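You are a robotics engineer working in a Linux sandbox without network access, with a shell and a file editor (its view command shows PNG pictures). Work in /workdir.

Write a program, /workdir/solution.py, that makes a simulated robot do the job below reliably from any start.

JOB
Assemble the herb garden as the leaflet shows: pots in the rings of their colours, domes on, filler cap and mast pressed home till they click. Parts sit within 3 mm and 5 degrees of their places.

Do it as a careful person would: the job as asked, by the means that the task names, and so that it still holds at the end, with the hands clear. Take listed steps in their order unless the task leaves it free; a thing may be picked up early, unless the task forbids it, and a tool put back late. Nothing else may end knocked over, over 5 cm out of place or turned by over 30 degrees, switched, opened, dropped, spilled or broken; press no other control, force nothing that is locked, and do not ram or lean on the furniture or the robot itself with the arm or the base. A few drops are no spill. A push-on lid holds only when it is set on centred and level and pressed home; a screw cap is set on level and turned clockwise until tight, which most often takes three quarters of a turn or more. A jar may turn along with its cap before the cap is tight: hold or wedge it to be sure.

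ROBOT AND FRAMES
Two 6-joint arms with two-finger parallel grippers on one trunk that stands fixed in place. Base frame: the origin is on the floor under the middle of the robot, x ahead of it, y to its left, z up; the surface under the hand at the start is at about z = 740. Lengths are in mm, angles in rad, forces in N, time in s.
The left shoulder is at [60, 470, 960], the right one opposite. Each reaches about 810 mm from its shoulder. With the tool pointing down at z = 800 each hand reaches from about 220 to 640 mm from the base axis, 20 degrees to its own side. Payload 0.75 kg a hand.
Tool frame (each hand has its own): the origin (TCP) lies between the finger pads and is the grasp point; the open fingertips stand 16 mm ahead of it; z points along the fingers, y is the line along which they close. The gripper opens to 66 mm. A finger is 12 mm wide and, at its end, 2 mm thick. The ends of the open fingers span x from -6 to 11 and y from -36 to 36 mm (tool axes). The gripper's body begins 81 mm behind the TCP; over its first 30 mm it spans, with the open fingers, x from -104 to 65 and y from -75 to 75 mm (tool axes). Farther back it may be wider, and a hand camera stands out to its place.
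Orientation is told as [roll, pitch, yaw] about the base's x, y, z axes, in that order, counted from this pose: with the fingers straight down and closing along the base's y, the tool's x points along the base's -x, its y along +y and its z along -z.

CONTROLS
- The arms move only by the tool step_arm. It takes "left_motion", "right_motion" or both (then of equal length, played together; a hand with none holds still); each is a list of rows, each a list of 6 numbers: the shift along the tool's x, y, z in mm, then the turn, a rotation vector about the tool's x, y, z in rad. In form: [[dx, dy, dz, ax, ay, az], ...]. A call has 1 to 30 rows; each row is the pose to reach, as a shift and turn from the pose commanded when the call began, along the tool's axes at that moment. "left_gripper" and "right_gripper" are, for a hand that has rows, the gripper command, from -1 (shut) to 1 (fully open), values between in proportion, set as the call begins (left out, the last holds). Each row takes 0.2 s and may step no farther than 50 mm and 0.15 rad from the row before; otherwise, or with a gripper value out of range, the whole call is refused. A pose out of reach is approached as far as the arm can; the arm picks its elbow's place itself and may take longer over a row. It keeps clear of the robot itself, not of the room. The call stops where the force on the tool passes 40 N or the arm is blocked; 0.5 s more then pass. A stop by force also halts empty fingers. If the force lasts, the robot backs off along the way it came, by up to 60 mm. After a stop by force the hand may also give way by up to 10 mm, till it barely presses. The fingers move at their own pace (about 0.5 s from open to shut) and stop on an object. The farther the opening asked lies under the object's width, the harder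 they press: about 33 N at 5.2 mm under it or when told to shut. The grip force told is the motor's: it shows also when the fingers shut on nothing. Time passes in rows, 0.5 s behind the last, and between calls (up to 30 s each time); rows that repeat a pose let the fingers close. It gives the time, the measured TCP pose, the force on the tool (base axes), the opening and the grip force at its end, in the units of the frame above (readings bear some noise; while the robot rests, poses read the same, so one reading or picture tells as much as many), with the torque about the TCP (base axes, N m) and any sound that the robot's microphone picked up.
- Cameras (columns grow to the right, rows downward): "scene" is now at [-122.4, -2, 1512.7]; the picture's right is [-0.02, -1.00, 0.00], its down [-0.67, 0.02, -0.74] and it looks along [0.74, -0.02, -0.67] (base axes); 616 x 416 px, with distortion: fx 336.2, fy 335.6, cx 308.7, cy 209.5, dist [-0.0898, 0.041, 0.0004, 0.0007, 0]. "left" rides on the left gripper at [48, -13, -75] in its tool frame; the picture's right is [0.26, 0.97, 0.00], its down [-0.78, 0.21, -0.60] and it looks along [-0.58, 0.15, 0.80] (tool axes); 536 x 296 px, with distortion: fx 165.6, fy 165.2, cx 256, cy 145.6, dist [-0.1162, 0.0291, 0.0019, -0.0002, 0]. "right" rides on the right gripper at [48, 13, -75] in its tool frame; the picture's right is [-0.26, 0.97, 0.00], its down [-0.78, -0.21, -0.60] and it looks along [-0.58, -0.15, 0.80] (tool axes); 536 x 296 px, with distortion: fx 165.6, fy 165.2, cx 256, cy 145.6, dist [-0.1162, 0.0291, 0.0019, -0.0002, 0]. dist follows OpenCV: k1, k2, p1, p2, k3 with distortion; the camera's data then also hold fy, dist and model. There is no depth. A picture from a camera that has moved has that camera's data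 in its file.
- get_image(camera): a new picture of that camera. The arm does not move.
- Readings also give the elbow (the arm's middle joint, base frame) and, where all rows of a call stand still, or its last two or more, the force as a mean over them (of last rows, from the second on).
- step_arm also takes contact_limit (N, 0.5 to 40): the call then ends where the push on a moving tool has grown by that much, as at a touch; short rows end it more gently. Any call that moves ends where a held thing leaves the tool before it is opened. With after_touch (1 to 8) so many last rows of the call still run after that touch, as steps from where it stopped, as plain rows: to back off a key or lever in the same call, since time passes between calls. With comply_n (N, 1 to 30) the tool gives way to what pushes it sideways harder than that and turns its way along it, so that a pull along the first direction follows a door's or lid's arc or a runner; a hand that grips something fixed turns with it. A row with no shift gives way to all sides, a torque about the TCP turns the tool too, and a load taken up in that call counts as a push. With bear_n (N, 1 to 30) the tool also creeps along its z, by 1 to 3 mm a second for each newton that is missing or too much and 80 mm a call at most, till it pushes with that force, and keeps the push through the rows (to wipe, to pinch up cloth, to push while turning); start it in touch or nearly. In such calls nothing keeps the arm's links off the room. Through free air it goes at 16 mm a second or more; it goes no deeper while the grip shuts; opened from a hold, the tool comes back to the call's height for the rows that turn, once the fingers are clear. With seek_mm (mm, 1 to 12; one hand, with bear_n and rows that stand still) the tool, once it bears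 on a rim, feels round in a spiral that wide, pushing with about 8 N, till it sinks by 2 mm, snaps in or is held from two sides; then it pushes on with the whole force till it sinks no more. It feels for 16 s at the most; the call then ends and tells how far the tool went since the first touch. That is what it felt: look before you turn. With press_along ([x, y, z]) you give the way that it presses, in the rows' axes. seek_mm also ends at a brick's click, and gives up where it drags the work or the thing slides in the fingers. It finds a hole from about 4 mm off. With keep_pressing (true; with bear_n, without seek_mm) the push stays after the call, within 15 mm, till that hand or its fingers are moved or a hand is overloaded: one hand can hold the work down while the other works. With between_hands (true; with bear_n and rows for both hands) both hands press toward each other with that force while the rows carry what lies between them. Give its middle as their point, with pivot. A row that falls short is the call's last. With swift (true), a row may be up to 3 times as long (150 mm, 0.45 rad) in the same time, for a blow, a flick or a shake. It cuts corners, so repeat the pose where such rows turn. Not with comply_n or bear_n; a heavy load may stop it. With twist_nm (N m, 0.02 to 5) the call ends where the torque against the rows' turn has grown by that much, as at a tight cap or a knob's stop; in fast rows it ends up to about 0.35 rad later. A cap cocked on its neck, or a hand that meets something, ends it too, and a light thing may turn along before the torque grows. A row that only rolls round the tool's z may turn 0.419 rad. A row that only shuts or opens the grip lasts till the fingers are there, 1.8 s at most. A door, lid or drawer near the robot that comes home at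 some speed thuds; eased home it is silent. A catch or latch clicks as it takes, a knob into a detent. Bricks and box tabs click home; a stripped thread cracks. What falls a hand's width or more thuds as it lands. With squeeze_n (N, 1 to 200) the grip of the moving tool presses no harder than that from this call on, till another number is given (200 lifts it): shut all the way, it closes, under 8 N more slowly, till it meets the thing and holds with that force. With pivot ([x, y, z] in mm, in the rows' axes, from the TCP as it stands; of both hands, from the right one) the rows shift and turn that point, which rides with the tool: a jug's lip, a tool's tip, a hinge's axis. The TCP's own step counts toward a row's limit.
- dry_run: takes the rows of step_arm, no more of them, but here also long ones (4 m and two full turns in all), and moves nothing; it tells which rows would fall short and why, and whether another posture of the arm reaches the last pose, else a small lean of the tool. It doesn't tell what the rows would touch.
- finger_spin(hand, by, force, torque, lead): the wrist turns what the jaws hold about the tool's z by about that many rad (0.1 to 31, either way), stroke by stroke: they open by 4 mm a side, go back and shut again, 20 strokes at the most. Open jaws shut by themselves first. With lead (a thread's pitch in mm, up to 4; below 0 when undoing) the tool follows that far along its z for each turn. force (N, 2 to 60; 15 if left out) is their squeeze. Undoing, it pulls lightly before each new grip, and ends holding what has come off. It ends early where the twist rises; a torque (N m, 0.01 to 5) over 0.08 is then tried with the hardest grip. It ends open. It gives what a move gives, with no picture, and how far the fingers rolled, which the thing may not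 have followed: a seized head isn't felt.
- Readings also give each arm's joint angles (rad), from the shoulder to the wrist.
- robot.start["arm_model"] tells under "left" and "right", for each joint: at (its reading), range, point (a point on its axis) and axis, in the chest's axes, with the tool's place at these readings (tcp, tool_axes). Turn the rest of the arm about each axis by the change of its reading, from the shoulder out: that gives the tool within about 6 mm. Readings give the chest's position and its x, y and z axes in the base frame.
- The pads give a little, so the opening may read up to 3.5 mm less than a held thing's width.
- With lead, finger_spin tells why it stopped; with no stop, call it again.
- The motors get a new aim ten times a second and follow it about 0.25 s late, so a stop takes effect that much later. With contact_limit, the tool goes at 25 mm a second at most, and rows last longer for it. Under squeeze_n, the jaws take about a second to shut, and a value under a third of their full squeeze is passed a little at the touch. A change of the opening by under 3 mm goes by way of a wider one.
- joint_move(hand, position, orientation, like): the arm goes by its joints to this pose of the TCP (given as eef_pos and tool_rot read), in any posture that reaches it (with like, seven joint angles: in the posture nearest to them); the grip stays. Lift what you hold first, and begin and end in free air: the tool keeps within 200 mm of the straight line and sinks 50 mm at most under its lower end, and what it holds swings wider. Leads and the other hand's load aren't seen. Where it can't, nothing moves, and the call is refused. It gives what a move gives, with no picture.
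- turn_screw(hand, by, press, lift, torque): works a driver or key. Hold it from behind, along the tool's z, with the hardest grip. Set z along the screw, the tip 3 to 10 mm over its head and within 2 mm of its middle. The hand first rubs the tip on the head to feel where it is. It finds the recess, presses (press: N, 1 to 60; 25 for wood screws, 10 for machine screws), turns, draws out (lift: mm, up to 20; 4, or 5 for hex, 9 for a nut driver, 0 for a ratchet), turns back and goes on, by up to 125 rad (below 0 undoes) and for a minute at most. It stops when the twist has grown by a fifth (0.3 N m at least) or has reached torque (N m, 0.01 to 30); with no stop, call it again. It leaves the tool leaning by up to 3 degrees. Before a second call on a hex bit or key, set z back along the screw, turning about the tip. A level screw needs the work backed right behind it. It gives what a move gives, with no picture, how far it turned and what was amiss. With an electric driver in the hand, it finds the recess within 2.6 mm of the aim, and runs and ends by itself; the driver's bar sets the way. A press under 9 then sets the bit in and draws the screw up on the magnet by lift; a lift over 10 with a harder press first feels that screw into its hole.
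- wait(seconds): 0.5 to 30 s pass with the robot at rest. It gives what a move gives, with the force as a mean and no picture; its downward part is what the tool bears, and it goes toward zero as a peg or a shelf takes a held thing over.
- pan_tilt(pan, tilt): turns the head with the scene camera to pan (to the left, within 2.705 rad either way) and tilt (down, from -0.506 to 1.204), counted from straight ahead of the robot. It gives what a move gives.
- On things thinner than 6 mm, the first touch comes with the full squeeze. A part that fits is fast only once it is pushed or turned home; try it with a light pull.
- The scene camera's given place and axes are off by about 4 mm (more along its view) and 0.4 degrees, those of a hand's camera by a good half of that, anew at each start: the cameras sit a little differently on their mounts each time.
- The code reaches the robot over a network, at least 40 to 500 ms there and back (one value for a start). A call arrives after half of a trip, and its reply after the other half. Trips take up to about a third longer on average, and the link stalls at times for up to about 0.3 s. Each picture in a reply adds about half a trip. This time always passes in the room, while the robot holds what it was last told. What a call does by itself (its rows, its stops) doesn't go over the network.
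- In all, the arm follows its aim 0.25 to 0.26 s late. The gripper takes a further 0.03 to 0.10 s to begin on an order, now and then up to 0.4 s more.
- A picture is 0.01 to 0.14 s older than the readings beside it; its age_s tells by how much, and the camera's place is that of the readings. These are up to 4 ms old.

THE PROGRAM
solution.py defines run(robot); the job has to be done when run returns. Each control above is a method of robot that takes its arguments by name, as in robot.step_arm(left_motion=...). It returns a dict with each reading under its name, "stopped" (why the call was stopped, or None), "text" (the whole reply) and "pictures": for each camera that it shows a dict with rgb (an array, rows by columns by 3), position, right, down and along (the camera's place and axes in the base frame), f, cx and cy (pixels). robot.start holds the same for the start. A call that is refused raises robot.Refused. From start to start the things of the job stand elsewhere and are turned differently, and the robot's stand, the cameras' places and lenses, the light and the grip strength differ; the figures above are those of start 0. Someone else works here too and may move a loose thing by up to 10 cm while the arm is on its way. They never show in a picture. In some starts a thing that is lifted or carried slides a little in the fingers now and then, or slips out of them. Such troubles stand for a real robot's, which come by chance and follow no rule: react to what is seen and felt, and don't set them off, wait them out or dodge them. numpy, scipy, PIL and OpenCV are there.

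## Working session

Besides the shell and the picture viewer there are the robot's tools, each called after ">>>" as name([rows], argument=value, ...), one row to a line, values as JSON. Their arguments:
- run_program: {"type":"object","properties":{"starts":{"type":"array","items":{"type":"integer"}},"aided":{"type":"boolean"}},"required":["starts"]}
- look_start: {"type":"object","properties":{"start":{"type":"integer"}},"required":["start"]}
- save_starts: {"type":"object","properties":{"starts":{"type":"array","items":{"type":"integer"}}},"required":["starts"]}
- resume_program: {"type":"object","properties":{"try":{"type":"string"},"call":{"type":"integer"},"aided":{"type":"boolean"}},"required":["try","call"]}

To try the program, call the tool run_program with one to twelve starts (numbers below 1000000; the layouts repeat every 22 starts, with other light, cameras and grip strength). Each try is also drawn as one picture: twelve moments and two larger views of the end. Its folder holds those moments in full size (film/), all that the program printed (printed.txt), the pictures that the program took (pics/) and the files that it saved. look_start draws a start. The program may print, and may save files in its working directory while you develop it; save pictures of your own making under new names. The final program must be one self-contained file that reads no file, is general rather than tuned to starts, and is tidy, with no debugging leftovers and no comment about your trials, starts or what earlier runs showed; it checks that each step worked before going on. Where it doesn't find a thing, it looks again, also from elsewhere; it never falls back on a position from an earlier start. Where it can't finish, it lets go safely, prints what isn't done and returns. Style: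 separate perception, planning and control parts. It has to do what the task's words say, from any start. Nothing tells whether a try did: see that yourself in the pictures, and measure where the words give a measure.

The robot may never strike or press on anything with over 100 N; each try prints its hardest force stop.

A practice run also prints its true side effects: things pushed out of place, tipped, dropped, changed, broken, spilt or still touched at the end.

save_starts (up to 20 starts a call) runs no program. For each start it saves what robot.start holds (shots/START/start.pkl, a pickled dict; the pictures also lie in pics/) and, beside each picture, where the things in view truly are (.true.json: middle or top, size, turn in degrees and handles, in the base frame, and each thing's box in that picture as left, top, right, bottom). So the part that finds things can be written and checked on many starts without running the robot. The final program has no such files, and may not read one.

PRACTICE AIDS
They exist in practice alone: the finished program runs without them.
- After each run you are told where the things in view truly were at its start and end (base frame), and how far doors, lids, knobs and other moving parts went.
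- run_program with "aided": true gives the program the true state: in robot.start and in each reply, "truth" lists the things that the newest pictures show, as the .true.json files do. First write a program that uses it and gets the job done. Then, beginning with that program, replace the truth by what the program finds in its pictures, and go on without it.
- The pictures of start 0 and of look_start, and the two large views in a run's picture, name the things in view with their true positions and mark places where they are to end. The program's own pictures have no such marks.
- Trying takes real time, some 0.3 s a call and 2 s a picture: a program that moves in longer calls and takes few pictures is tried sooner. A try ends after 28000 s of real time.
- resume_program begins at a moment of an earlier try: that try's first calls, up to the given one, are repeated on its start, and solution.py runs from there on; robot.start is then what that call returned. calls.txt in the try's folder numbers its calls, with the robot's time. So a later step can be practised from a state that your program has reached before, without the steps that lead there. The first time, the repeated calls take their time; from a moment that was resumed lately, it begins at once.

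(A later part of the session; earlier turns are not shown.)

```bash
cd /workdir; cat src/m_arm.py; cat src/n_fitting.py
```

```text
# ======================================================================
# Control
# ======================================================================

class Setback(Exception):
    """A step did not go as planned."""


# A picture or a reading that makes no sense counts as a setback too.
SETBACKS = (Setback, ArithmeticError, LookupError, ValueError)


class Link:
    """Calls the robot's controls, hands the readings to the arms, and keeps the last sound that a catch made."""

    def __init__(self, robot):
        self.robot, self.start = robot, robot.start
        self.arms, self.catch = [], None

    def __call__(self, control, **arguments):
        try:
            reply = getattr(self.robot, control)(**arguments)
        except self.robot.Refused as refusal:
            raise Setback(f"{control} was refused: {refusal}") from None
        for sound in re.findall("snap|click|pop", str(reply.get("heard"))):
            self.catch = "open" if sound == "pop" else "shut"
        for arm in self.arms:
            if arm.side + "_eef_pos" in reply:
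                arm.note(reply)
        return reply


class Arm:
    """Moves one tool to true poses, making up for the joints' offsets, play and softness."""

    STIFFNESS = np.array([170.0, 280.0, 280.0, 85.0, 250.0, 12.0])
    TOUCH = 13.0

    def __init__(self, link, side):
        self.link, self.side = link, side
        self.home = leaning(SHOULDER[side] + (280, 0, 70), 0, 0)
        self.offsets = np.zeros(6)
        self.trim = np.zeros((2, 6))
        self.going = np.zeros(6)
        self.strain = np.zeros(6)
        self.cargo, self.held, self.span = None, None, 0.0
        link.arms.append(self)
        self.note(link.start)
        self.command, self.adrift = self.read, True
        self.camera = HandCamera(link.start["pictures"][side], self.read, self.opening)

    @property
    def q(self):
        return self.read_q + self.offsets

    @property
    def tool(self):
        return chain(self.side, self.q)[0]

    def note(self, reply):
        side = self.side
        self.opening = reply[side + "_opening"]
        self.in_touch = norm(reply[side + "_contact_force"]) > self.TOUCH
        self.read_q = np.delete(reply[side + "_joint angles"], 2)
        turn = Rotation.from_euler("xyz", reply[side + "_tool_rot"]).as_matrix()
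        self.note_pose(pose(reply[side + "_eef_pos"], turn @ FINGERS_DOWN))

    def note_pose(self, read):
        """Refine the coarse joint readings by the finer reading of the tool's pose."""
        scale = np.array([1, 1, 1, 200, 200, 200.0])
        jacobian = arm_jacobian(self.side, self.read_q) * scale[:, None]
        miss = twist_between(chain(self.side, self.read_q)[0], read) * scale
        self.read_q = self.read_q + np.linalg.solve(jacobian.T @ jacobian + 100 * np.eye(6), jacobian.T @ miss)
        self.read = read

    def look(self):
        picture = self.link("get_image", camera=self.side)["pictures"][self.side]
        self.note_pose(self.camera.read_tool(picture))
        return self.camera.view(picture, self.tool, self.opening)

    def lead(self, q, going):
        """How far each joint's aim must lie ahead of it while it goes down (-1) or up (1)."""
        torque = gravity_torque(self.side, q)
        middle = np.array([0, -5, -6, 0, 0, 0]) - torque * (0, 2.9, 0, 10, 8, 10)
        play = np.array([2.5, 12 + 1.1 * torque[1], 7.3, 2.5, 3, 3])
        return (middle + going * play) / 1000 + self.trim.mean(0) + going * (self.trim[1] - self.trim[0]) / 2

    def rows(self, path, forces=0.0):
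        """The poses to command so that the joints follow the path and the tool pushes with the forces."""
        aims, before = [], self.q + self.strain
        for q, force in zip(path, np.broadcast_to(forces, (len(path), 3))):
            self.strain = arm_jacobian(self.side, q)[:3].T @ force / 1000 / self.STIFFNESS
            aim = q + self.strain
            self.going = np.clip(self.going + (aim - before) / 0.0008, -1, 1)
            aims.append(chain(self.side, aim - self.offsets + self.lead(q, self.going))[0])
            before = aim
        return aims

    def run(self, path, opening=None):
        play({self: self.rows(path)}, **({} if opening is None else self.fingers(opening)))

    def learn(self, wanted):
        """Adjust the leads by what the last free move fell short of the wanted joint angles."""
        if self.in_touch or self.adrift:
            return
        short = np.clip(wanted - self.q, -0.03, 0.03)
        share = np.array([1 - self.going, 1 + self.going]) / 2
        self.trim += short * (0.3 + 0.7 * share) * (0.4, 0.7, 0.5, 0.15, 0.2, 0.15)

    def miss(self, goal):
        twist = twist_between(self.tool, goal)
        return norm(twist[:3]) + 60 * norm(twist[3:])

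    def trace(self, goals, step, spare):
        poses = [T for a, b in zip([self.tool] + goals, goals) for T in straight(a, b, step)]
        return follow(self.side, self.q, poses, spare)

    def can_reach(self, goals):
        return self.trace(goals, 2.5, 0.3) is not None

    def way_through(self, goals, step):
        path = self.trace(goals, step, 0.0)
        if path is None:
            raise Setback(f"the {self.side} arm cannot reach there")
        return path

    def glide(self, *goals, step=25.0):
        """Go straight through the goals, which may lie in touch with something."""
        self.run(self.way_through(list(goals), step))

    def steer(self, *goals, step):
        """Go straight through goals in free air."""
        path = self.way_through(list(goals), step)
        self.run(path)
        self.learn(path[-1])

    def press(self, depth, newtons):
        """Go straight down, push, and ease off to a light touch that cannot pull on the work."""
        path = self.way_through([lifted(self.tool, -depth)], 2.0)
        way = self.rows(path, -Z)
        push = self.rows(path[-1:] * 6, -np.outer(np.linspace(2, newtons, 6), Z))
        play({self: way + push + push[-1:] * 3 + push[-2::-2]})
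        self.strain = np.zeros(6)

    def drag(self, depth, goal, newtons):
        """Go straight down, and bear on the work all the way to the goal."""
        down = lifted(self.tool, -depth)
        way, path = self.way_through([down], 4.0), self.way_through([down, goal], 4.0)
        play({self: self.rows(way, -Z) + self.rows(way[-1:] * 4 + path[len(way):], -newtons * Z)})
        self.run(path[-1:] * 2)

    def fingers(self, opening):
        return {self.side + "_gripper": float(np.clip(opening / 33 - 1, -1, 1))}

    def grip(self, opening):
        play({self: [self.command] * 2}, **self.fingers(opening))

    def feel_cargo(self):
        """The fingers close much farther once a held part has left them."""
        if self.cargo and self.opening < self.span / 2:
            lost, self.cargo = self.cargo, None
            raise Setback(f"the {lost} has slipped out of the hand")

    def release(self):
        self.grip(self.opening + 12)
        self.glide(drawn_in(self.side, backed(self.tool, 45), REACH), step=12)

    def anchor(self, goal):
        """Command a pose outright. Rows count from the last command, which is known only roughly after a stop."""
        self.adrift = False
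        turn = Rotation.from_matrix(goal[:3, :3] @ FINGERS_DOWN.T).as_euler("xyz")
        self.link("joint_move", hand=self.side, position=goal[:3, 3].tolist(), orientation=turn.tolist(),
                  like=np.insert(self.read_q, 2, 0).tolist())
        self.command = goal


def play(aims, **options):
    """Send each arm through its poses and let it settle; all lists are equally long."""
    arms = list(aims)
    frames, before = [], [arm.command for arm in arms]
    for frame in zip(*aims.values()):
        twists = [twist_between(a, b) for a, b in zip(before, frame)]
        count = 1 + int(max(max(norm(t[:3]) / 45, norm(t[3:]) / 0.14) for t in twists))
        frames += [[nudged(a, t * (k + 1) / count) for a, t in zip(before, twists)] for k in range(count)]
        before = frame
    frames.append(before)
    for first in range(0, len(frames), 30):
        chunk = frames[first:first + 30]
        for k, arm in enumerate(arms):
            local = [inv(arm.command) @ frame[k] for frame in chunk]
            options[arm.side + "_motion"] = [np.r_[T[:3, 3], rotvec(T[:3, :3])].tolist() for T in local]
        reply = arms[0].link("step_arm", **options)
        cut_short = reply["stopped"] or "out of reach" in reply["text"]
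        for arm, last in zip(arms, chunk[-1]):
            arm.command = arm.read if cut_short else last
        if cut_short:
            for arm in arms[0].link.arms:
                arm.adrift = True
            raise Setback(reply["stopped"] or "a pose was out of reach")


PUSHES = (12, 12, 15, 15, 20, 25)


class Fitting:
    """Sets a held part on its seat, steering by the camera of this hand or of the other one."""

    UNSURE = slack_of(2.5, 2.0, 1.5, 1.5)
    DRIFT = slack_of(0.3, 0.6, 0.25, 0.25)

    def __init__(self, body, arm):
        self.body, self.layout, self.arm = body, body.layout, arm
        self.name, self.part = arm.cargo, PARTS[arm.cargo]
        self.eye = body.other(arm) if self.part.watch else arm
        self.posts = itertools.cycle(self.part.watch[1:] if self.part.watch else ())
        self.seat, self.held, self.slack = self.layout.seat(self.name), arm.held, self.UNSURE
        self.lip = self.part.corner[2] if self.part.corner else self.part.entry
        self.poise = max(4.0, self.lip / 5) if self.part.clicks else 1.0 if self.part.loose else 0.0

    def offset(self):
        """The part's pose, counted from its seat."""
        return inv(self.seat) @ self.arm.tool @ self.held

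    def height(self):
        return self.offset()[2, 3]

    def depth(self):
        return self.lip - self.height()

    def is_in(self):
        """Whether the part is too low to be resting on the rim of its seat."""
        return self.depth() > 4

    def stray(self, aim=(0, 0)):
        return norm(self.offset()[:2, 3] - aim)

    def tool_for(self, offset):
        return self.seat @ offset @ inv(self.held)

    def measure(self, touched=False):
        arm, part, watched = self.arm, self.part, self.eye is not self.arm
        if watched and touched:
            self.follow_slip()
        view, loose = self.eye.look(), slip_slack(arm.tool, self.held)
        hand = [(hand_shape(arm.opening), arm.tool)] if watched else []
        base = self.layout.sight(view, part.base, 3.0, hand + [(part.shape, arm.tool @ self.held)])
        if base is None:
            raise Setback(f"the {part.base} is not where it was")
        offset = self.offset()
        anchor = Fit(arm.tool @ self.held)
        if watched:
            anchor = base.carrying(part.seat @ offset, view.sight_slack(anchor.T[:3, 3]))
        slack = Fit(anchor.T, self.slack).loosened(0.4 * loose if touched else self.DRIFT).slack
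        found = self.layout.track(view, self.name, anchor, slack, loose, hand)
        if found is None:
            raise Setback(f"the {self.name} is not seen in the hand")
        fit, anchored = found
        self.slack, self.held = fit.slack, inv(arm.tool) @ fit.T
        self.seat = anchored @ inv(offset) if watched else base.T @ part.seat
        if not watched or tilt_of(inv(arm.held) @ self.held) > 6 * DEG:
            arm.held = self.held

    def measure_anew(self):
        """Measure from the watching hand's next viewpoint."""
        seat, (heading, lean) = self.layout.seat(self.name), next(self.posts)
        target = apply(seat, self.part.watch[0])
        self.body.face(self.eye, target, 200, heading + (yaw_of(seat) - bearing(self.eye.side, target)) / DEG, lean)
        self.measure()

    def follow_slip(self):
        """Let the holding hand's own camera tell whether the part has slid."""
        slip = self.body.check_hold(self.arm)
        if norm(apply(slip, PINCH) - PINCH) + 50 * norm(rotvec(slip[:3, :3])) > 4:
            self.held, self.slack = slip @ self.held, self.UNSURE

    def take_bearings(self):
        if self.part.watch:
            self.measure_anew()
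            self.measure_anew()
            self.follow_slip()
        else:
            self.measure()

    def line_up(self, aim):
        """Come down in steps until the part hangs straight over the aim (x and y from its seat)."""
        hover = self.part.entry + self.part.clear
        for step in range(10):
            goal = self.tool_for(pose((*aim, hover if step else hover + 6)))
            self.arm.steer(*([] if self.part.loose else [lifted(goal, 5)]), goal, step=8)
            self.measure()
            if self.is_in():
                return
            allowed = (1.4 if self.part.loose else 0.8) + 0.1 * step
            if self.height() < hover + 4 and self.stray(aim) < allowed:
                if self.part.watch and not self.part.corner:
                    self.measure_anew()
                if self.stray(aim) < allowed + 0.2:
                    return
        if self.stray(aim) > 3:
            raise Setback(f"the {self.name} does not line up with its seat")

    def tucking(self, aim, x, y):
        """The tool's poses that dip that corner into the hole, push it against the walls, and level the part there."""
        rise = min(10.0, abs(y) / 5)
        depth, inset, push = 2 + 0.6 * rise, 1.7 + 0.18 * rise, 1.7 + 0.13 * rise

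        def tipped(height, outward, share):
            corner = np.r_[(x, y) + outward * np.sign((x, y)) + share * aim, self.lip + height]
            tilt = rot(share * rise / 2 * np.array([-1 / y, 1 / x, 0]))
            return self.tool_for(pose(corner, tilt) @ pose((-x, -y, 0)))

        dipped = tipped(-depth, -inset, 1)
        return [tipped(3, -inset, 1), dipped, dipped, tipped(-depth, push, 1),
                tipped(-min(depth + 3, self.lip - 1), push, 0), tipped(self.poise - self.lip, 0, 0)]

    def lower(self, aim):
        """Lower the part into its seat; if it has corners, by the first of them that the arm can dip."""
        part, arm = self.part, self.arm
        for signs in itertools.product((1, -1), repeat=2) if part.corner else ():
            way = self.tucking(aim, *np.multiply(part.corner[:2], signs))
            if arm.can_reach(way):
                return arm.glide(*way, step=2.5)
        arm.glide(self.tool_for(pose((*aim, self.lip - 11) if part.watch else Z * self.poise)), step=4)

    def insert(self, aim):
        """Lower the part, and push it on the farther the surer it is in; tells whether it went in."""
        self.lower(aim)
        for extra in (0, 0, 0, 0) if self.part.clicks else (0, 3, 6, 9):
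            self.measure(touched=True)
            if self.height() < max(self.poise + 3.5, self.part.clicks * self.lip / 2):
                return True
            if not self.is_in():
                return False
            target = max(self.poise - extra, self.height() - 2.5 * self.depth())
            self.arm.glide(self.tool_for(pose(Z * target)), step=5)
        return self.depth() > self.lip / 3

    def centre(self):
        """Even out the play that a loose part has in its seat."""
        for step in range(12 if self.part.loose else 0):
            if self.stray() < 0.75 + 0.06 * step and self.height() < self.poise + 2:
                break
            self.arm.steer(self.tool_for(pose(Z * self.poise)), step=8)
            self.measure()

    def press_home(self):
        """Press until the catch clicks; between pushes, lift the part a little and set it straight.

        A tight part gets one push only, for the hand can wedge it; let go, it settles and can be pressed from the top.
        """
        for newtons in PUSHES:
            self.arm.press(max(self.height(), 0), newtons)
            if self.arm.link.catch == "shut" or not self.part.loose:
                return
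            self.measure(touched=True)
            self.arm.glide(self.tool_for(pose(Z * (max(self.height(), 0) + 3))), step=2)
            self.measure(touched=True)
            self.centre()
        raise Setback(f"the {self.name} does not click")

    def seat_part(self):
        """Where the part does not go in, aim against the last miss, and later also a little to each side."""
        self.take_bearings()
        miss = np.zeros(2)
        for probe in ((0, 0), (0, 0), (0, 0), (1.2, 0), (0, 1.2), (-1.2, 0), (0, -1.2)):
            aim = probe - np.clip(0.3 * miss, -1, 1)
            self.line_up(aim)
            if self.insert(aim):
                self.centre()
                return self.press_home() if self.part.clicks else None
            miss = self.offset()[:2, 3] - aim
            self.arm.glide(lifted(self.arm.tool, max(self.part.entry + self.part.clear + 3 - self.height(), 4)), step=5)
            self.slack = Fit(self.seat, self.slack).loosened(0.5 * self.UNSURE).slack
        raise Setback(f"the {self.name} does not go in")
```

```bash
cd /workdir; cat dev/calls.py | head -30; tail -150 runs/064_start578/calls.txt | cut -c1-220; cat dev/res.sh dev/build.sh; cat dev/devlib.py; cat dev/cfg.py
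```

```text
import sys,pickle,numpy as np
np.set_printoptions(precision=2,suppress=True,linewidth=220)
run,start,a,b=map(int,sys.argv[1:5])
L=pickle.load(open(f'/workdir/runs/{run:03d}_start{start}/log.pkl','rb'))
off=int(sys.argv[5]) if len(sys.argv)>5 else 0
for i,c in enumerate(L['calls'],1+off):
    if a<=i<=b:
        o=c['out']; s=[k for k in ('left','right') if k+'_motion' in c['args']]
        if c['name']!='step_arm': print(i,c['name'],c['args']); continue
        s=s[0]; m=np.array(c['args'][s+'_motion'])
        print(i,s,len(m),'last',m[-1],'g',c['args'].get(s+'_gripper'),'pos',o[s+'_eef_pos'],'rot',o[s+'_tool_rot'],'F',o[s+'_contact_force'],'op',o[s+'_opening'],o.get('heard') or '',o.get('stopped') or '')
456 664.9 s step_arm
457 666.7 s step_arm
458 667.8 s wait
459 668.9 s wait
460 670.4 s step_arm
461 672.0 s step_arm
462 677.9 s step_arm
463 678.0 s get_image
464 688.4 s step_arm
465 688.5 s get_image
466 698.4 s step_arm
467 705.1 s step_arm
468 706.3 s step_arm
469 706.5 s get_image
470 708.3 s step_arm
471 708.4 s get_image
472 709.8 s step_arm
473 710.2 s get_image
474 711.4 s step_arm
475 711.5 s get_image
476 713.0 s step_arm
477 714.9 s step_arm
478 715.0 s get_image
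479 722.2 s step_arm
480 724.0 s step_arm
481 724.1 s get_image
482 725.3 s step_arm
483 728.9 s step_arm
484 729.0 s get_image
485 732.7 s step_arm
486 732.8 s get_image
487 733.3 s get_image
488 735.0 s step_arm
489 735.1 s get_image
490 736.8 s step_arm
491 736.9 s get_image
492 738.5 s step_arm
493 738.6 s get_image
494 743.1 s step_arm
495 743.2 s get_image
496 745.1 s step_arm
497 745.3 s get_image
498 745.8 s get_image
499 747.9 s step_arm
500 748.0 s get_image
501 748.5 s get_image
502 750.3 s step_arm
503 750.4 s get_image
504 750.9 s get_image
505 752.6 s step_arm
506 754.3 s step_arm
507 754.5 s get_image
508 760.0 s step_arm
509 763.5 s step_arm
510 763.6 s get_image
511 768.2 s step_arm
512 768.3 s get_image
513 770.2 s step_arm
514 770.3 s get_image
515 771.8 s step_arm
516 771.9 s get_image
517 776.1 s step_arm
518 778.0 s step_arm
519 779.1 s wait
520 780.2 s wait
521 781.7 s step_arm
522 783.3 s step_arm
523 787.8 s step_arm
524 787.9 s get_image
525 794.5 s step_arm
526 794.7 s get_image
527 796.5 s step_arm
528 796.6 s get_image
529 798.1 s step_arm
530 798.2 s get_image
531 799.4 s step_arm
532 799.6 s get_image
533 803.6 s step_arm
534 805.5 s step_arm
535 806.6 s wait
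536 807.7 s wait
537 809.2 s step_arm
538 810.8 s step_arm
539 815.3 s step_arm
540 815.4 s get_image
541 822.1 s step_arm
542 822.2 s get_image
543 824.0 s step_arm
544 824.2 s get_image
545 825.6 s step_arm
546 825.8 s get_image
547 827.0 s step_arm
548 827.1 s get_image
549 828.4 s step_arm
550 828.5 s get_image
551 829.8 s step_arm
552 833.8 s step_arm
553 835.6 s step_arm
554 836.8 s wait
555 837.9 s wait
556 839.3 s step_arm
557 841.0 s step_arm
558 845.4 s step_arm
559 845.5 s get_image
560 852.2 s step_arm
561 852.3 s get_image
562 854.2 s step_arm
563 854.3 s get_image
564 855.7 s step_arm
565 855.9 s get_image
566 860.1 s step_arm
567 861.9 s step_arm
568 863.0 s wait
569 864.1 s wait
570 865.6 s step_arm
571 867.2 s step_arm
572 871.6 s step_arm
573 871.8 s get_image
574 878.3 s step_arm
575 878.4 s get_image
576 880.3 s step_arm
577 880.4 s get_image
578 881.9 s step_arm
579 882.0 s get_image
580 886.1 s step_arm
581 887.9 s step_arm
582 889.0 s wait
583 890.1 s wait
584 891.5 s step_arm
585 893.2 s step_arm
586 897.7 s step_arm
587 897.8 s get_image
588 903.9 s step_arm
589 904.0 s get_image
590 905.9 s step_arm
591 906.0 s get_image
592 907.4 s step_arm
593 907.5 s get_image
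594 908.8 s step_arm
595 908.9 s get_image
596 910.1 s step_arm
597 910.2 s get_image
598 911.5 s step_arm
599 915.5 s step_arm
600 917.3 s step_arm
601 918.5 s wait
602 919.6 s wait
603 921.0 s step_arm
604 922.7 s step_arm
605 927.1 s step_arm
#!/bin/bash
# res.sh [RUNDIR step [nsteps]] : builds the dev solution, with resume if given
cd /workdir/dev
if [ -n "$1" ]; then echo "RESUME = ('$1', '$2', ${3:-99})" > cfg.py; grep "== $2:" ../runs/$1/log.txt; else echo "RESUME = None" > cfg.py; fi
./build.sh devlib.py cfg.py
#!/bin/bash
# build.sh [dev files...] -> solution.py
cd /workdir; cat src/[a-z]_*.py > solution.py
for f in "$@"; do cat dev/$f >> solution.py; done
python -m py_compile solution.py && wc -l solution.py


# ---- development aids ----
import pickle, time, traceback, sys
np.set_printoptions(precision=2, suppress=True, linewidth=200)
VIEWS, CALLS, TAG = [], [], ['']
say = print
def wrap(angle, period=2 * np.pi): return (angle + period / 2) % period - period / 2
LOG = []
def print(*a, **k): LOG.append(' '.join(' '.join(str(x) for x in a).split()))
class Logged:
    def __init__(s, r): s.r = r; s.start = r.start; s.Refused = r.Refused
    def __getattr__(s, name):
        def call(**k):
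            o = getattr(s.r, name)(**k)
            CALLS.append(dict(name=name, args=k, tag=TAG[0], out={a: b for a, b in o.items() if a != 'pictures'}))
            if name == 'get_image' and k['camera'] == 'scene':
                VIEWS.append(dict(hand='scene', pic=o['pictures']['scene'], tag=TAG[0], truth=o.get('truth'), call=len(CALLS)))
            if name == 'get_image': s.last_image = o
            if name not in ('get_image',):
                ex = [l for l in o['text'].split('\n') if l.strip() and not l.startswith(('left_', 'right_', 'chest', 'head', 'time_s', 'truth', 'left joints', 'right joints'))]
                if ex or o.get('stopped'): print('   [%d %s]' % (CALL0[0] + len(CALLS), name), str(ex)[:200])
            return o
        return call
_look = Arm.look
def look(self):
    v = _look(self); o = self.link.robot.last_image
    VIEWS.append(dict(hand=self.side, pic=o['pictures'][self.side], tool=v.tool, read_q=self.read_q.copy(), mount=self.camera.mount, opening=self.opening, tag=TAG[0], truth=o.get('truth'), call=len(CALLS)))
    return v
Arm.look = look
def dump(extra=None):
    open('log.txt', 'w').write('\n'.join(LOG) + '\n')
    pickle.dump(dict(views=VIEWS, calls=CALLS, extra=extra), open('log.pkl', 'wb'))
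NAMES = {'herb trough': 'trough', 'pot deck': 'deck', 'grow lamp': 'lamp', 'lamp mast': 'mast', 'mast holder': 'holder', 'float gauge': 'float', 'filler cap': 'cap', 'basil pot': 'green pot', 'thyme pot': 'yellow pot', 'sage pot': 'purple pot', 'seedling dome': 'dome'}
def truth_poses(truth):
    out = {}; k = 0
    for t in truth:
        n = NAMES.get(t['name'])
        if n is None: continue
        if n == 'dome': n = list(RING_XY)[k] + ' dome'; k += 1
        T = upright(t['centre'][0], t['centre'][1], t['foot_top_z'][0], t['yaw'] * DEG)
        out[n] = T @ pose((0, {'trough': -18.5, 'lamp': 39.5}.get(n, 0), 0))
    return out
def deg(t): return np.r_[t[:3], t[3:] / DEG]

def wrap_print(cls, name, fn):
    old = getattr(cls, name)
    def new(self, *a, **k):
        r = old(self, *a, **k); fn(self, r, *a, **k); return r
    setattr(cls, name, new)
FITS = []
wrap_print(Arm, 'note', lambda self, r, reply: setattr(self, 'reply', reply))
_locate = locate
def locate(views, shape, prior):
    f = _locate(views, shape, prior); n = [k for k, s in SHAPES.items() if s is shape]
    if n and VIEWS:
        VIEWS[-1].setdefault('fits', []).append((n[0], f.T, f.support, f.count, prior.T)); FITS.append('%s %.2f/%d' % (n[0], f.support, f.count))
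    return f
def fits():
    s = ' | '.join(FITS); FITS.clear(); return s
def _m(self, r, **k):
    rel = self.offset(); arm = self.arm
    print('  v%d off' % (len(VIEWS) - 1), rel[:3, 3], 'rot', np.array([rel[0, 2], rel[1, 2], wrap(yaw_of(rel), 2 * np.pi / len(self.part.turns))]) / DEG, 'F', arm.reply[arm.side + '_contact_force'], fits(), true_offset(arm.link.robot.last_image.get('truth'), self.name))
def true_offset(truth, name):
    if not truth: return ''
    key = 'seedling dome' if 'dome' in name else [k for k, v in NAMES.items() if v == name][0]
    W = truth_poses(truth); ts = [t for t in truth if t['name'] == key]
    if 'trough' not in W or not ts: return ''
    S = W['trough']; chainl = []; n = name
    while n != 'trough': chainl.append(n); n = PARTS[n].base
    for n in chainl[::-1]: S = S @ PARTS[n].seat
    if name == 'lamp': S = S @ pose((0, -39.5, 0))
    t = min(ts, key=lambda t: norm(t['centre'] - S[:3, 3]))
    return 'TRUE %s tilt %s' % (apply(inv(S), t['centre']) - Z * t['size'][2] / 2, t['tilt'])
wrap_print(Fitting, 'measure', _m)
wrap_print(Job, 'close_in', lambda self, r, arm, name, grip, **k: print('  v%d close_in' % (len(VIEWS) - 1), name, deg(twist_between(r @ grip, arm.tool)), 'lean %.0f' % (np.arccos(-arm.tool[2, 2]) / DEG), fits()))
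wrap_print(Body, 'check_hold', lambda self, r, arm: print('  v%d holds' % (len(VIEWS) - 1), arm.cargo, 'opening', arm.opening, 'tilt %.1f' % (tilt_of(arm.tool @ arm.held) / DEG), 'slip', apply(r, PINCH) - PINCH, '%.1f' % (norm(rotvec(r[:3, :3])) / DEG), fits()))
wrap_print(Body, 'calibrate', lambda self, r: print('cal', [a.offsets / DEG for a in self.arms.values()], fits()[-250:], errors(self)))
wrap_print(Job, 'seen_offset', lambda self, r, name, eye: print('  v%d seated' % (len(VIEWS) - 1), None if r is None else deg(twist_between(np.eye(4), r)), fits()))
def errors(body):
    t = body.link.robot.last_image.get('truth')
    if not t: return ''
    W = truth_poses(t); out = []
    for n, T in body.layout.where.items():
        if n in W and n not in body.layout.fitted:
            R = min((W[m] for m in W if 'dome' in m), key=lambda R: norm(T - R)) if 'dome' in n else W[n]
            out.append('%s %.0f' % (n, norm((T - R)[:2, 3])))
    return ', '.join(out)
_search = search
def search(layout, view, screens, names):
    r = _search(layout, view, screens, names); fits(); print('  v%d search' % (len(VIEWS) - 1), names if len(names) < 10 else 'all', 'missing', r); return r
def _t(T): return '(%.0f %.0f %.0f) tilt %.0f' % (*T[:3, 3], tilt_of(T) / DEG)
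def _truth(job, name):
    key = 'seedling dome' if 'dome' in name else [k for k, v in NAMES.items() if v == name][0]
    return [(t['centre'], t['tilt']) for t in job.link.robot.last_image.get('truth') or [] if t['name'] == key]
wrap_print(Body, 'inspect', lambda self, r, name: print('  inspected', name, SHAPES[name].middle(self.layout.where[name]), _t(self.layout.where[name]), 'TRUE', _truth(self, name)))
wrap_print(Job, 'put_down', lambda self, r, arm: print('  put down', [(n, _t(T)) for n, T in self.layout.where.items() if n in self.layout.handled and n not in self.layout.fitted], 'lean %.0f' % (np.arccos(-arm.tool[2, 2]) / DEG)))
def report(job):
    t = job.link.robot.get_image(camera='scene').get('truth')
    return {n: true_offset(t, n) for n in job.layout.fitted} if t else {}
CALL0 = [0]
def save_state(job, key):
    d = dict(layout=job.layout.__dict__, arms={s: {k: v for k, v in a.__dict__.items() if k not in ('link', 'camera', 'reply')} for s, a in job.arms.items()},
             cams={s: {k: v for k, v in a.camera.__dict__.items() if k != 'masks'} for s, a in job.arms.items()}, call=CALL0[0] + len(CALLS),
             body={k: v for k, v in job.body.__dict__.items() if k not in ('link', 'arms', 'layout')})
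    open('state_%s.pkl' % key.replace(' ', '_'), 'wb').write(pickle.dumps(d)); print('== %s: call %d, t=%.0f' % (key, d['call'], max([0] + [c['out'].get('time_s', 0) for c in CALLS[-6:]])))
def load_state(robot, path):
    d = pickle.load(open(path, 'rb')); job = Job.__new__(Job); body = job.body = Body.__new__(Body); body.head = Body.HEAD_POSES[0]; body.head_mount = np.eye(4); body.__dict__.update(d.get('body', {}))
    job.link = body.link = Link(robot); job.layout = body.layout = Layout(); job.layout.__dict__.update(d['layout']); job.arms = body.arms = {}; CALL0[0] = d['call']
    for s in d['arms']:
        a = job.arms[s] = Arm.__new__(Arm); a.__dict__.update(d['arms'][s]); a.link = job.link; job.link.arms.append(a); a.camera = HandCamera.__new__(HandCamera); a.camera.__dict__.update(d['cams'][s]); a.camera.masks = {}; a.reply = {}
    return job
JOB = [None]; COUNT = {}
_attempt, _survey, _recover = Job.attempt, Body.survey, Job.recover
def attempt(self, title, step):
    JOB[0] = self; TAG[0] = title.split(' the')[0]; return _attempt(self, title, step)
def survey(self, *a, **k):
    n = COUNT[TAG[0]] = COUNT.get(TAG[0], -1) + 1; save_state(JOB[0], TAG[0] + str(n or '')); _survey(self, *a, **k); fits()
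def recover(self, regrip):
    say(LOG[-1][:150]); print('SETBACK', fits(), '' if sys.exc_info()[0] is Setback else traceback.format_exc()[-600:]); _recover(self, regrip)
Job.attempt, Body.survey, Job.recover = attempt, survey, recover
def run(robot):
    robot = Logged(robot); t0 = time.time()
    try:
        if RESUME:
            job = load_state(robot, '/workdir/runs/%s/state_%s.pkl' % (RESUME[0], RESUME[1].replace(' ', '_'))); steps = job.steps()
            if 'HOOK' in globals(): HOOK(job)
            steps = steps[[RESUME[1].startswith(t.split(' the')[0]) for t, _ in steps].index(True):][:RESUME[2] if len(RESUME) > 2 else 99]
            say('done' if all(job.attempt(*s) for s in steps) else 'FAILED')
        else:
            job = Job(robot); job.assemble(); say(LOG[-1])
        print(report(job))
    except Exception: print(traceback.format_exc()); say('CRASH', traceback.format_exc()[-200:])
    print('real %.0f s' % (time.time() - t0)); dump()
wrap_print(Fitting, 'insert', lambda self, r, aim: print('  INSERT', self.name, r))
_press = Arm.press
def press(self, depth, newtons):
    a = self.tool; _press(self, depth, newtons); print('  PRESS %.1f %d moved' % (depth, newtons), apply(self.tool, FINGERTIP) - apply(a, FINGERTIP), 'F', self.reply[self.side + '_contact_force'], self.link.catch)
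Arm.press = press
RESUME = None
```

View /workdir/runs/064_start578/film.png

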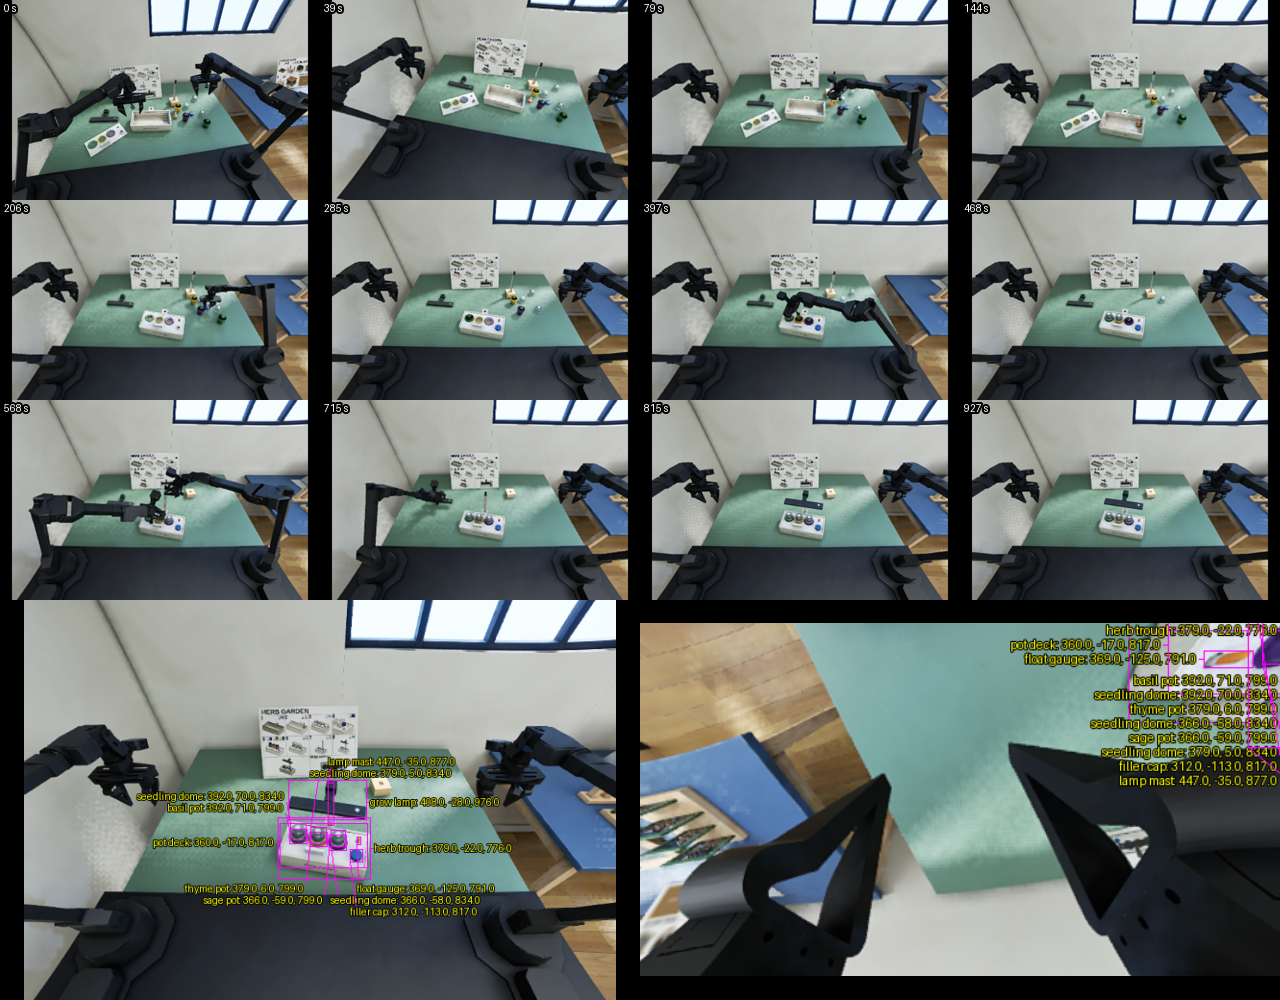

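```bash
cd /workdir; grep -h -i -o -E "heard[^]]{0,100}" runs/*/log.txt | sed 's/[0-9.]\+ s//g' | sort | uniq -c | sort -rn | head -20
```

```text
    427 heard: snap'
    126 heard: thud'
     80 heard: pop'
      4 heard: thud, thud'
      1 heard: thud, thud', 'stopped in row 15 (right hand): the held thing left the tool; the commanded pose is 
      1 heard: thud', 'stopped in row 9 (left hand): the held thing left the tool; the commanded pose is now the 
      1 heard: thud', 'stopped in row 17 (left hand): the held thing left the tool; the commanded pose is now the
      1 heard: thud', 'stopped in row 12 (right hand): the held thing left the tool; the commanded pose is now th
      1 heard: thud', 'stopped in row 11 (left hand): the held thing left the tool; the commanded pose is now the
```

```bash
cd /workdir; sed -n 380,456p runs/064_start578/calls.txt | awk '{printf "%s:%s:%s ", $1,$2,substr($4,1,1)}'; echo; ls runs/064_start578/pics | grep png | tail -90 | tr '\n' ' '; grep -l -i "pop" runs/*/log.txt | tail -20
```

```text
380:559.8:g 381:561.5:s 382:561.6:g 383:565.5:s 384:565.7:g 385:567.9:s 386:568.1:g 387:568.3:g 388:569.7:s 389:571.2:s 390:571.3:g 391:572.8:s 392:572.9:g 393:574.5:s 394:574.7:g 395:576.1:s 396:576.2:g 397:577.7:s 398:577.8:g 399:579.3:s 400:579.5:g 401:583.4:s 402:583.5:g 403:585.5:s 404:585.6:g 405:585.9:g 406:587.4:s 407:588.8:s 408:588.9:g 409:590.4:s 410:590.5:g 411:592.0:s 412:592.1:g 413:593.7:s 414:593.8:g 415:597.6:s 416:597.8:g 417:599.2:s 418:599.4:g 419:600.8:s 420:601.0:g 421:604.8:s 422:604.9:g 423:607.0:s 424:607.1:g 425:607.6:g 426:609.8:s 427:609.9:g 428:610.4:g 429:616.2:s 430:618.1:s 431:619.7:s 432:624.4:s 433:629.5:s 434:629.6:g 435:634.0:s 436:634.1:g 437:636.0:s 438:636.1:g 439:637.5:s 440:637.7:g 441:642.0:s 442:643.8:s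 443:648.4:s 444:648.5:g 445:655.4:s 446:656.8:s 447:657.0:g 448:658.8:s 449:659.1:g 450:660.5:s 451:660.6:g 452:661.8:s 453:662.0:g 454:663.1:s 455:663.3:g 456:664.9:s 
414_left.png 416_left.png 418_left.png 420_left.png 422_left.png 424_left.png 427_right.png 428_left.png 431_left.png 433_left.png 435_left.png 437_left.png 439_left.png 441_left.png 443_left.png 445_right.png 446_left.png 449_left.png 451_left.png 453_left.png 455_left.png 457_left.png 460_left.png 462_left.png 464_left.png 466_right.png 467_left.png 469_right.png 470_left.png 476_scene.png 478_right.png 480_right.png 482_right.png 486_scene.png 489_left.png 491_left.png 493_left.png 495_left.png 497_left.png 505_scene.png 507_left.png 511_left.png 513_left.png 515_left.png 517_left.png 521_left.png 524_left.png 527_right.png 529_right.png 530_left.png 532_right.png 534_right.png 536_right.png 538_right.png 540_left.png 541_right.png 543_left.png 544_right.png 546_left.png 547_right.png 551_right.png 554_scene.png 556_right.png 558_right.png 560_right.png 568_scene.png 570_right.png 572_right.png 574_right.png 576_right.png 584_scene.png 586_right.png 588_right.png 590_right.png 592_right.png 594_right.png 603_scene.png 605_right.png 607_right.png 609_right.png 617_scene.png 619_right.png 621_right.png 623_right.png 631_scene.png 633_right.png 635_right.png 637_right.png 639_right.png 641_right.png runs/020_start6/log.txt
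runs/022_start104/log.txt
runs/027_start307/log.txt
runs/027_start312/log.txt
runs/028_start319/log.txt
runs/031_start325/log.txt
runs/032_start339/log.txt
runs/032_start340/log.txt
runs/032_start341/log.txt
runs/033_start334/log.txt
runs/033_start339/log.txt
runs/033_start342/log.txt
runs/033_start343/log.txt
runs/033_start344/log.txt
runs/033_start356/log.txt
runs/033_start358/log.txt
runs/033_start362/log.txt
runs/035_start363/log.txt
runs/040_start399/log.txt
runs/052_start1035/log.txt
```

```bash
cd /workdir; for f in $(grep -l "pop'" runs/0[3-6]*/log.txt); do echo "## $f"; grep -E "^== (cap|mast|lamp|pressing)|heard: (pop|snap)|PRESS" $f | cut -c1-110 | awk '{printf "%s ;; ", $0}' | sed -E 's/\[?[0-9]+ step_arm\] //g; s/: call [0-9]+, t=[0-9]+//g; s/moved \[[^]]*\] F \[[^]]*\]//g'; echo; done 2>/dev/null | cut -c1-700 | tail -50
```

```text
## runs/031_start325/log.txt
== cap ;; ['heard: snap'] ;; == mast ;; ['heard: snap'] ;; ['heard: pop'] ;; == pressing home ;; ['heard: snap'] ;; == lamp ;; 
## runs/032_start339/log.txt
== cap ;; ['heard: snap'] ;; == mast ;; ['heard: snap'] ;; ['heard: pop'] ;; == pressing home ;; ['heard: snap'] ;; == lamp ;; 
## runs/032_start340/log.txt
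== cap ;; ['heard: snap'] ;; == mast ;; ['heard: pop'] ;; == mast1 ;; ['heard: snap'] ;; == lamp ;; 
## runs/032_start341/log.txt
== cap ;; ['heard: snap'] ;; == mast ;; ['heard: snap'] ;; ['heard: pop'] ;; == pressing home ;; ['heard: snap'] ;; == lamp ;; 
## runs/033_start334/log.txt
== cap ;; ['heard: snap'] ;; PRESS 4.9 12  shut ;; == pressing cap ;; PRESS 6.9 16  shut ;; == mast ;; PRESS 16.8 12  open ;; PRESS 10.9 12  open ;; PRESS 10.0 15  open ;; PRESS 8.5 15  open ;; PRESS 6.8 20  open ;; ['heard: snap'] ;; PRESS 5.2 25  shut ;; == pressing mast ;; PRESS 6.3 16  shut ;; ['heard: pop'] ;; == pressing mast1 ;; ['heard: snap'] ;; PRESS 6.0 16  shut ;; ['heard: pop'] ;; == mast1 ;; ['heard: snap'] ;; PRESS 12.6 12  shut ;; ['heard: pop'] ;; == pressing mast2 ;; ['heard: snap'] ;; PRESS 9.6 16  shut ;; ['heard: pop'] ;; == mast2 ;; ['heard: snap'] ;; PRESS 12.4 12  shut ;; ['heard: pop'] ;; == pressing mast3 ;; ['heard: snap'] ;; PRESS 6.3 16  shut ;; ['heard: pop'] ;;
## runs/033_start339/log.txt
== cap ;; ['heard: snap'] ;; PRESS 3.5 12  shut ;; == pressing cap ;; PRESS 6.0 16  shut ;; == mast ;; ['heard: snap'] ;; PRESS 16.2 12  shut ;; == pressing mast ;; PRESS 6.3 16  shut ;; ['heard: pop'] ;; ['heard: snap'] ;; ['heard: pop'] ;; == pressing mast1 ;; ['heard: snap'] ;; PRESS 4.9 16  shut ;; ['heard: pop'] ;; == mast1 ;; PRESS 13.7 12  open ;; ['heard: snap'] ;; PRESS 0.2 12  shut ;; ['heard: pop'] ;; == pressing mast2 ;; ['heard: snap'] ;; PRESS 5.7 16  shut ;; ['heard: pop'] ;; == mast2 ;; ['heard: snap'] ;; PRESS 22.3 12  shut ;; ['heard: pop'] ;; == pressing mast3 ;; ['heard: snap'] ;; PRESS 9.5 16  shut ;; ['heard: pop'] ;; == mast3 ;; ['heard: snap'] ;; PRESS 14.6 12  shut ;
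## runs/033_start342/log.txt
== cap ;; ['heard: snap'] ;; PRESS 4.0 12  shut ;; == pressing cap ;; PRESS 6.3 16  shut ;; == mast ;; ['heard: snap'] ;; PRESS 22.6 12  shut ;; == pressing mast ;; PRESS 6.7 16  shut ;; ['heard: pop'] ;; == pressing mast1 ;; ['heard: snap'] ;; PRESS 6.0 16  shut ;; ['heard: pop'] ;; == mast1 ;; ['heard: snap'] ;; PRESS 12.3 12  shut ;; ['heard: pop'] ;; == pressing mast2 ;; ['heard: snap'] ;; PRESS 7.1 16  shut ;; ['heard: pop'] ;; == mast2 ;; ['heard: snap'] ;; PRESS 15.5 12  shut ;; ['heard: pop'] ;; == pressing mast3 ;; ['heard: snap'] ;; PRESS 6.0 16  shut ;; ['heard: pop'] ;; == mast3 ;; ['heard: snap'] ;; PRESS 15.7 12  shut ;; ['heard: pop'] ;; == lamp ;; == pressing lamp ;; PRESS 7.
## runs/033_start343/log.txt
== cap ;; ['heard: snap'] ;; PRESS 3.6 12  shut ;; == pressing cap ;; PRESS 5.0 16  shut ;; == mast ;; ['heard: snap'] ;; PRESS 12.4 12  shut ;; == pressing mast ;; PRESS 5.1 16  shut ;; ['heard: pop'] ;; == pressing mast1 ;; ['heard: snap'] ;; PRESS 4.8 16  shut ;; ['heard: pop'] ;; == mast1 ;; ['heard: snap'] ;; PRESS 17.9 12  shut ;; ['heard: pop'] ;; == pressing mast2 ;; ['heard: snap'] ;; PRESS 4.3 16  shut ;; ['heard: pop'] ;; == mast2 ;; ['heard: snap'] ;; PRESS 17.0 12  shut ;; ['heard: pop'] ;; == pressing mast3 ;; ['heard: snap'] ;; PRESS 5.3 16  shut ;; ['heard: pop'] ;; == mast3 ;; ['heard: snap'] ;; PRESS 9.5 12  shut ;; ['heard: pop'] ;; == lamp ;; == pressing lamp ;; ['heard: 
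## runs/033_start344/log.txt
== cap ;; ['heard: snap'] ;; PRESS 2.9 12  shut ;; == pressing cap ;; PRESS 4.7 16  shut ;; == mast ;; ['heard: snap'] ;; PRESS 16.2 12  shut ;; == pressing mast ;; PRESS 5.9 16  shut ;; ['heard: pop'] ;; == pressing mast1 ;; ['heard: snap'] ;; PRESS 4.5 16  shut ;; ['heard: pop'] ;; == mast1 ;; == mast2 ;; ['heard: snap'] ;; PRESS 10.0 12  shut ;; ['heard: pop'] ;; == pressing mast2 ;; ['heard: snap'] ;; PRESS 5.2 16  shut ;; ['heard: pop'] ;; == mast3 ;; ['heard: snap'] ;; PRESS 15.1 12  shut ;; ['heard: pop'] ;; == pressing mast3 ;; ['heard: snap'] ;; PRESS 6.3 16  shut ;; ['heard: pop'] ;; == mast4 ;; ['heard: snap'] ;; PRESS 11.9 12  shut ;; ['heard: pop'] ;; == lamp ;; == pressing lamp
## runs/033_start356/log.txt
== cap ;; ['heard: snap'] ;; PRESS 3.1 12  shut ;; == pressing cap ;; PRESS 7.1 16  shut ;; == mast ;; ['heard: snap'] ;; PRESS 13.5 12  shut ;; ['heard: pop'] ;; == pressing mast ;; ['heard: snap'] ;; PRESS 6.0 16  shut ;; ['heard: pop'] ;; == pressing mast1 ;; ['heard: snap'] ;; PRESS 6.3 16  shut ;; ['heard: pop'] ;; == mast1 ;; ['heard: snap'] ;; PRESS 18.0 12  shut ;; ['heard: pop'] ;; == pressing mast2 ;; ['heard: snap'] ;; PRESS 6.9 16  shut ;; ['heard: pop'] ;; == mast2 ;; ['heard: snap'] ;; PRESS 24.1 12  shut ;; ['heard: pop'] ;; == pressing mast3 ;; ['heard: snap'] ;; PRESS 6.9 16  shut ;; ['heard: pop'] ;; == mast3 ;; ['heard: snap'] ;; PRESS 18.5 12  shut ;; ['heard: pop'] ;; ['
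## runs/033_start358/log.txt
== cap ;; ['heard: snap'] ;; PRESS 4.8 12  shut ;; == pressing cap ;; PRESS 5.7 16  shut ;; == mast ;; ['heard: snap'] ;; PRESS 15.2 12  shut ;; == pressing mast ;; PRESS 4.4 16  shut ;; ['heard: pop'] ;; == pressing mast1 ;; ['heard: snap'] ;; PRESS 5.0 16  shut ;; ['heard: pop'] ;; == mast1 ;; ['heard: snap'] ;; PRESS 17.8 12  shut ;; ['heard: pop'] ;; == pressing mast2 ;; ['heard: snap'] ;; PRESS 4.6 16  shut ;; ['heard: pop'] ;; == mast2 ;; ['heard: snap'] ;; PRESS 12.6 12  shut ;; ['heard: pop'] ;; == pressing mast3 ;; ['heard: snap'] ;; PRESS 7.6 16  shut ;; ['heard: pop'] ;; == mast3 ;; ['heard: snap'] ;; PRESS 12.8 12  shut ;; ['heard: pop'] ;; == lamp ;; == pressing lamp ;; ['heard:
## runs/033_start362/log.txt
== cap ;; ['heard: snap'] ;; PRESS 3.6 12  shut ;; == pressing cap ;; PRESS 5.5 16  shut ;; == mast ;; ['heard: snap'] ;; PRESS 14.9 12  shut ;; == pressing mast ;; PRESS 6.6 16  shut ;; ['heard: pop'] ;; == pressing mast1 ;; ['heard: snap'] ;; PRESS 5.6 16  shut ;; ['heard: pop'] ;; == mast1 ;; ['heard: snap'] ;; PRESS 15.9 12  shut ;; ['heard: pop'] ;; == pressing mast2 ;; ['heard: snap'] ;; PRESS 5.4 16  shut ;; ['heard: pop'] ;; == mast2 ;; ['heard: snap'] ;; PRESS 10.5 12  shut ;; ['heard: pop'] ;; == pressing mast3 ;; ['heard: snap'] ;; PRESS 5.9 16  shut ;; ['heard: pop'] ;; == mast3 ;; ['heard: snap'] ;; PRESS 21.7 12  shut ;; ['heard: pop'] ;; == lamp ;; ['heard: snap'] ;; == pressi
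## runs/035_start363/log.txt
== cap ;; ['heard: snap'] ;; PRESS 4.8 12  shut ;; == pressing cap ;; PRESS 5.5 16  shut ;; == mast ;; ['heard: snap'] ;; PRESS 14.5 12  shut ;; ['heard: pop'] ;; == pressing mast ;; ['heard: snap'] ;; PRESS 7.6 16  shut ;; == lamp ;; == pressing lamp ;; PRESS 5.6 16  shut ;; 
## runs/040_start399/log.txt
== cap ;; == cap1 ;; == cap2 ;; ['heard: snap'] ;; PRESS 4.8 12  shut ;; == pressing cap ;; PRESS 5.6 16  shut ;; == mast ;; ['heard: snap'] ;; PRESS 12.9 12  shut ;; ['heard: pop'] ;; == pressing mast ;; ['heard: snap'] ;; PRESS 5.1 16  shut ;; == lamp ;; == lamp1 ;; == pressing lamp ;; PRESS 7.7 16  shut ;; 
## runs/052_start1035/log.txt
== cap ;; ['heard: snap'] ;; PRESS 3.2 12  shut ;; == pressing cap ;; PRESS 6.0 16  shut ;; == mast ;; ['heard: snap'] ;; PRESS 16.1 12  shut ;; ['heard: pop'] ;; == pressing mast ;; ['heard: snap'] ;; PRESS 6.0 16  shut ;; == lamp ;; == pressing lamp ;; PRESS 6.8 16  shut ;; 
```

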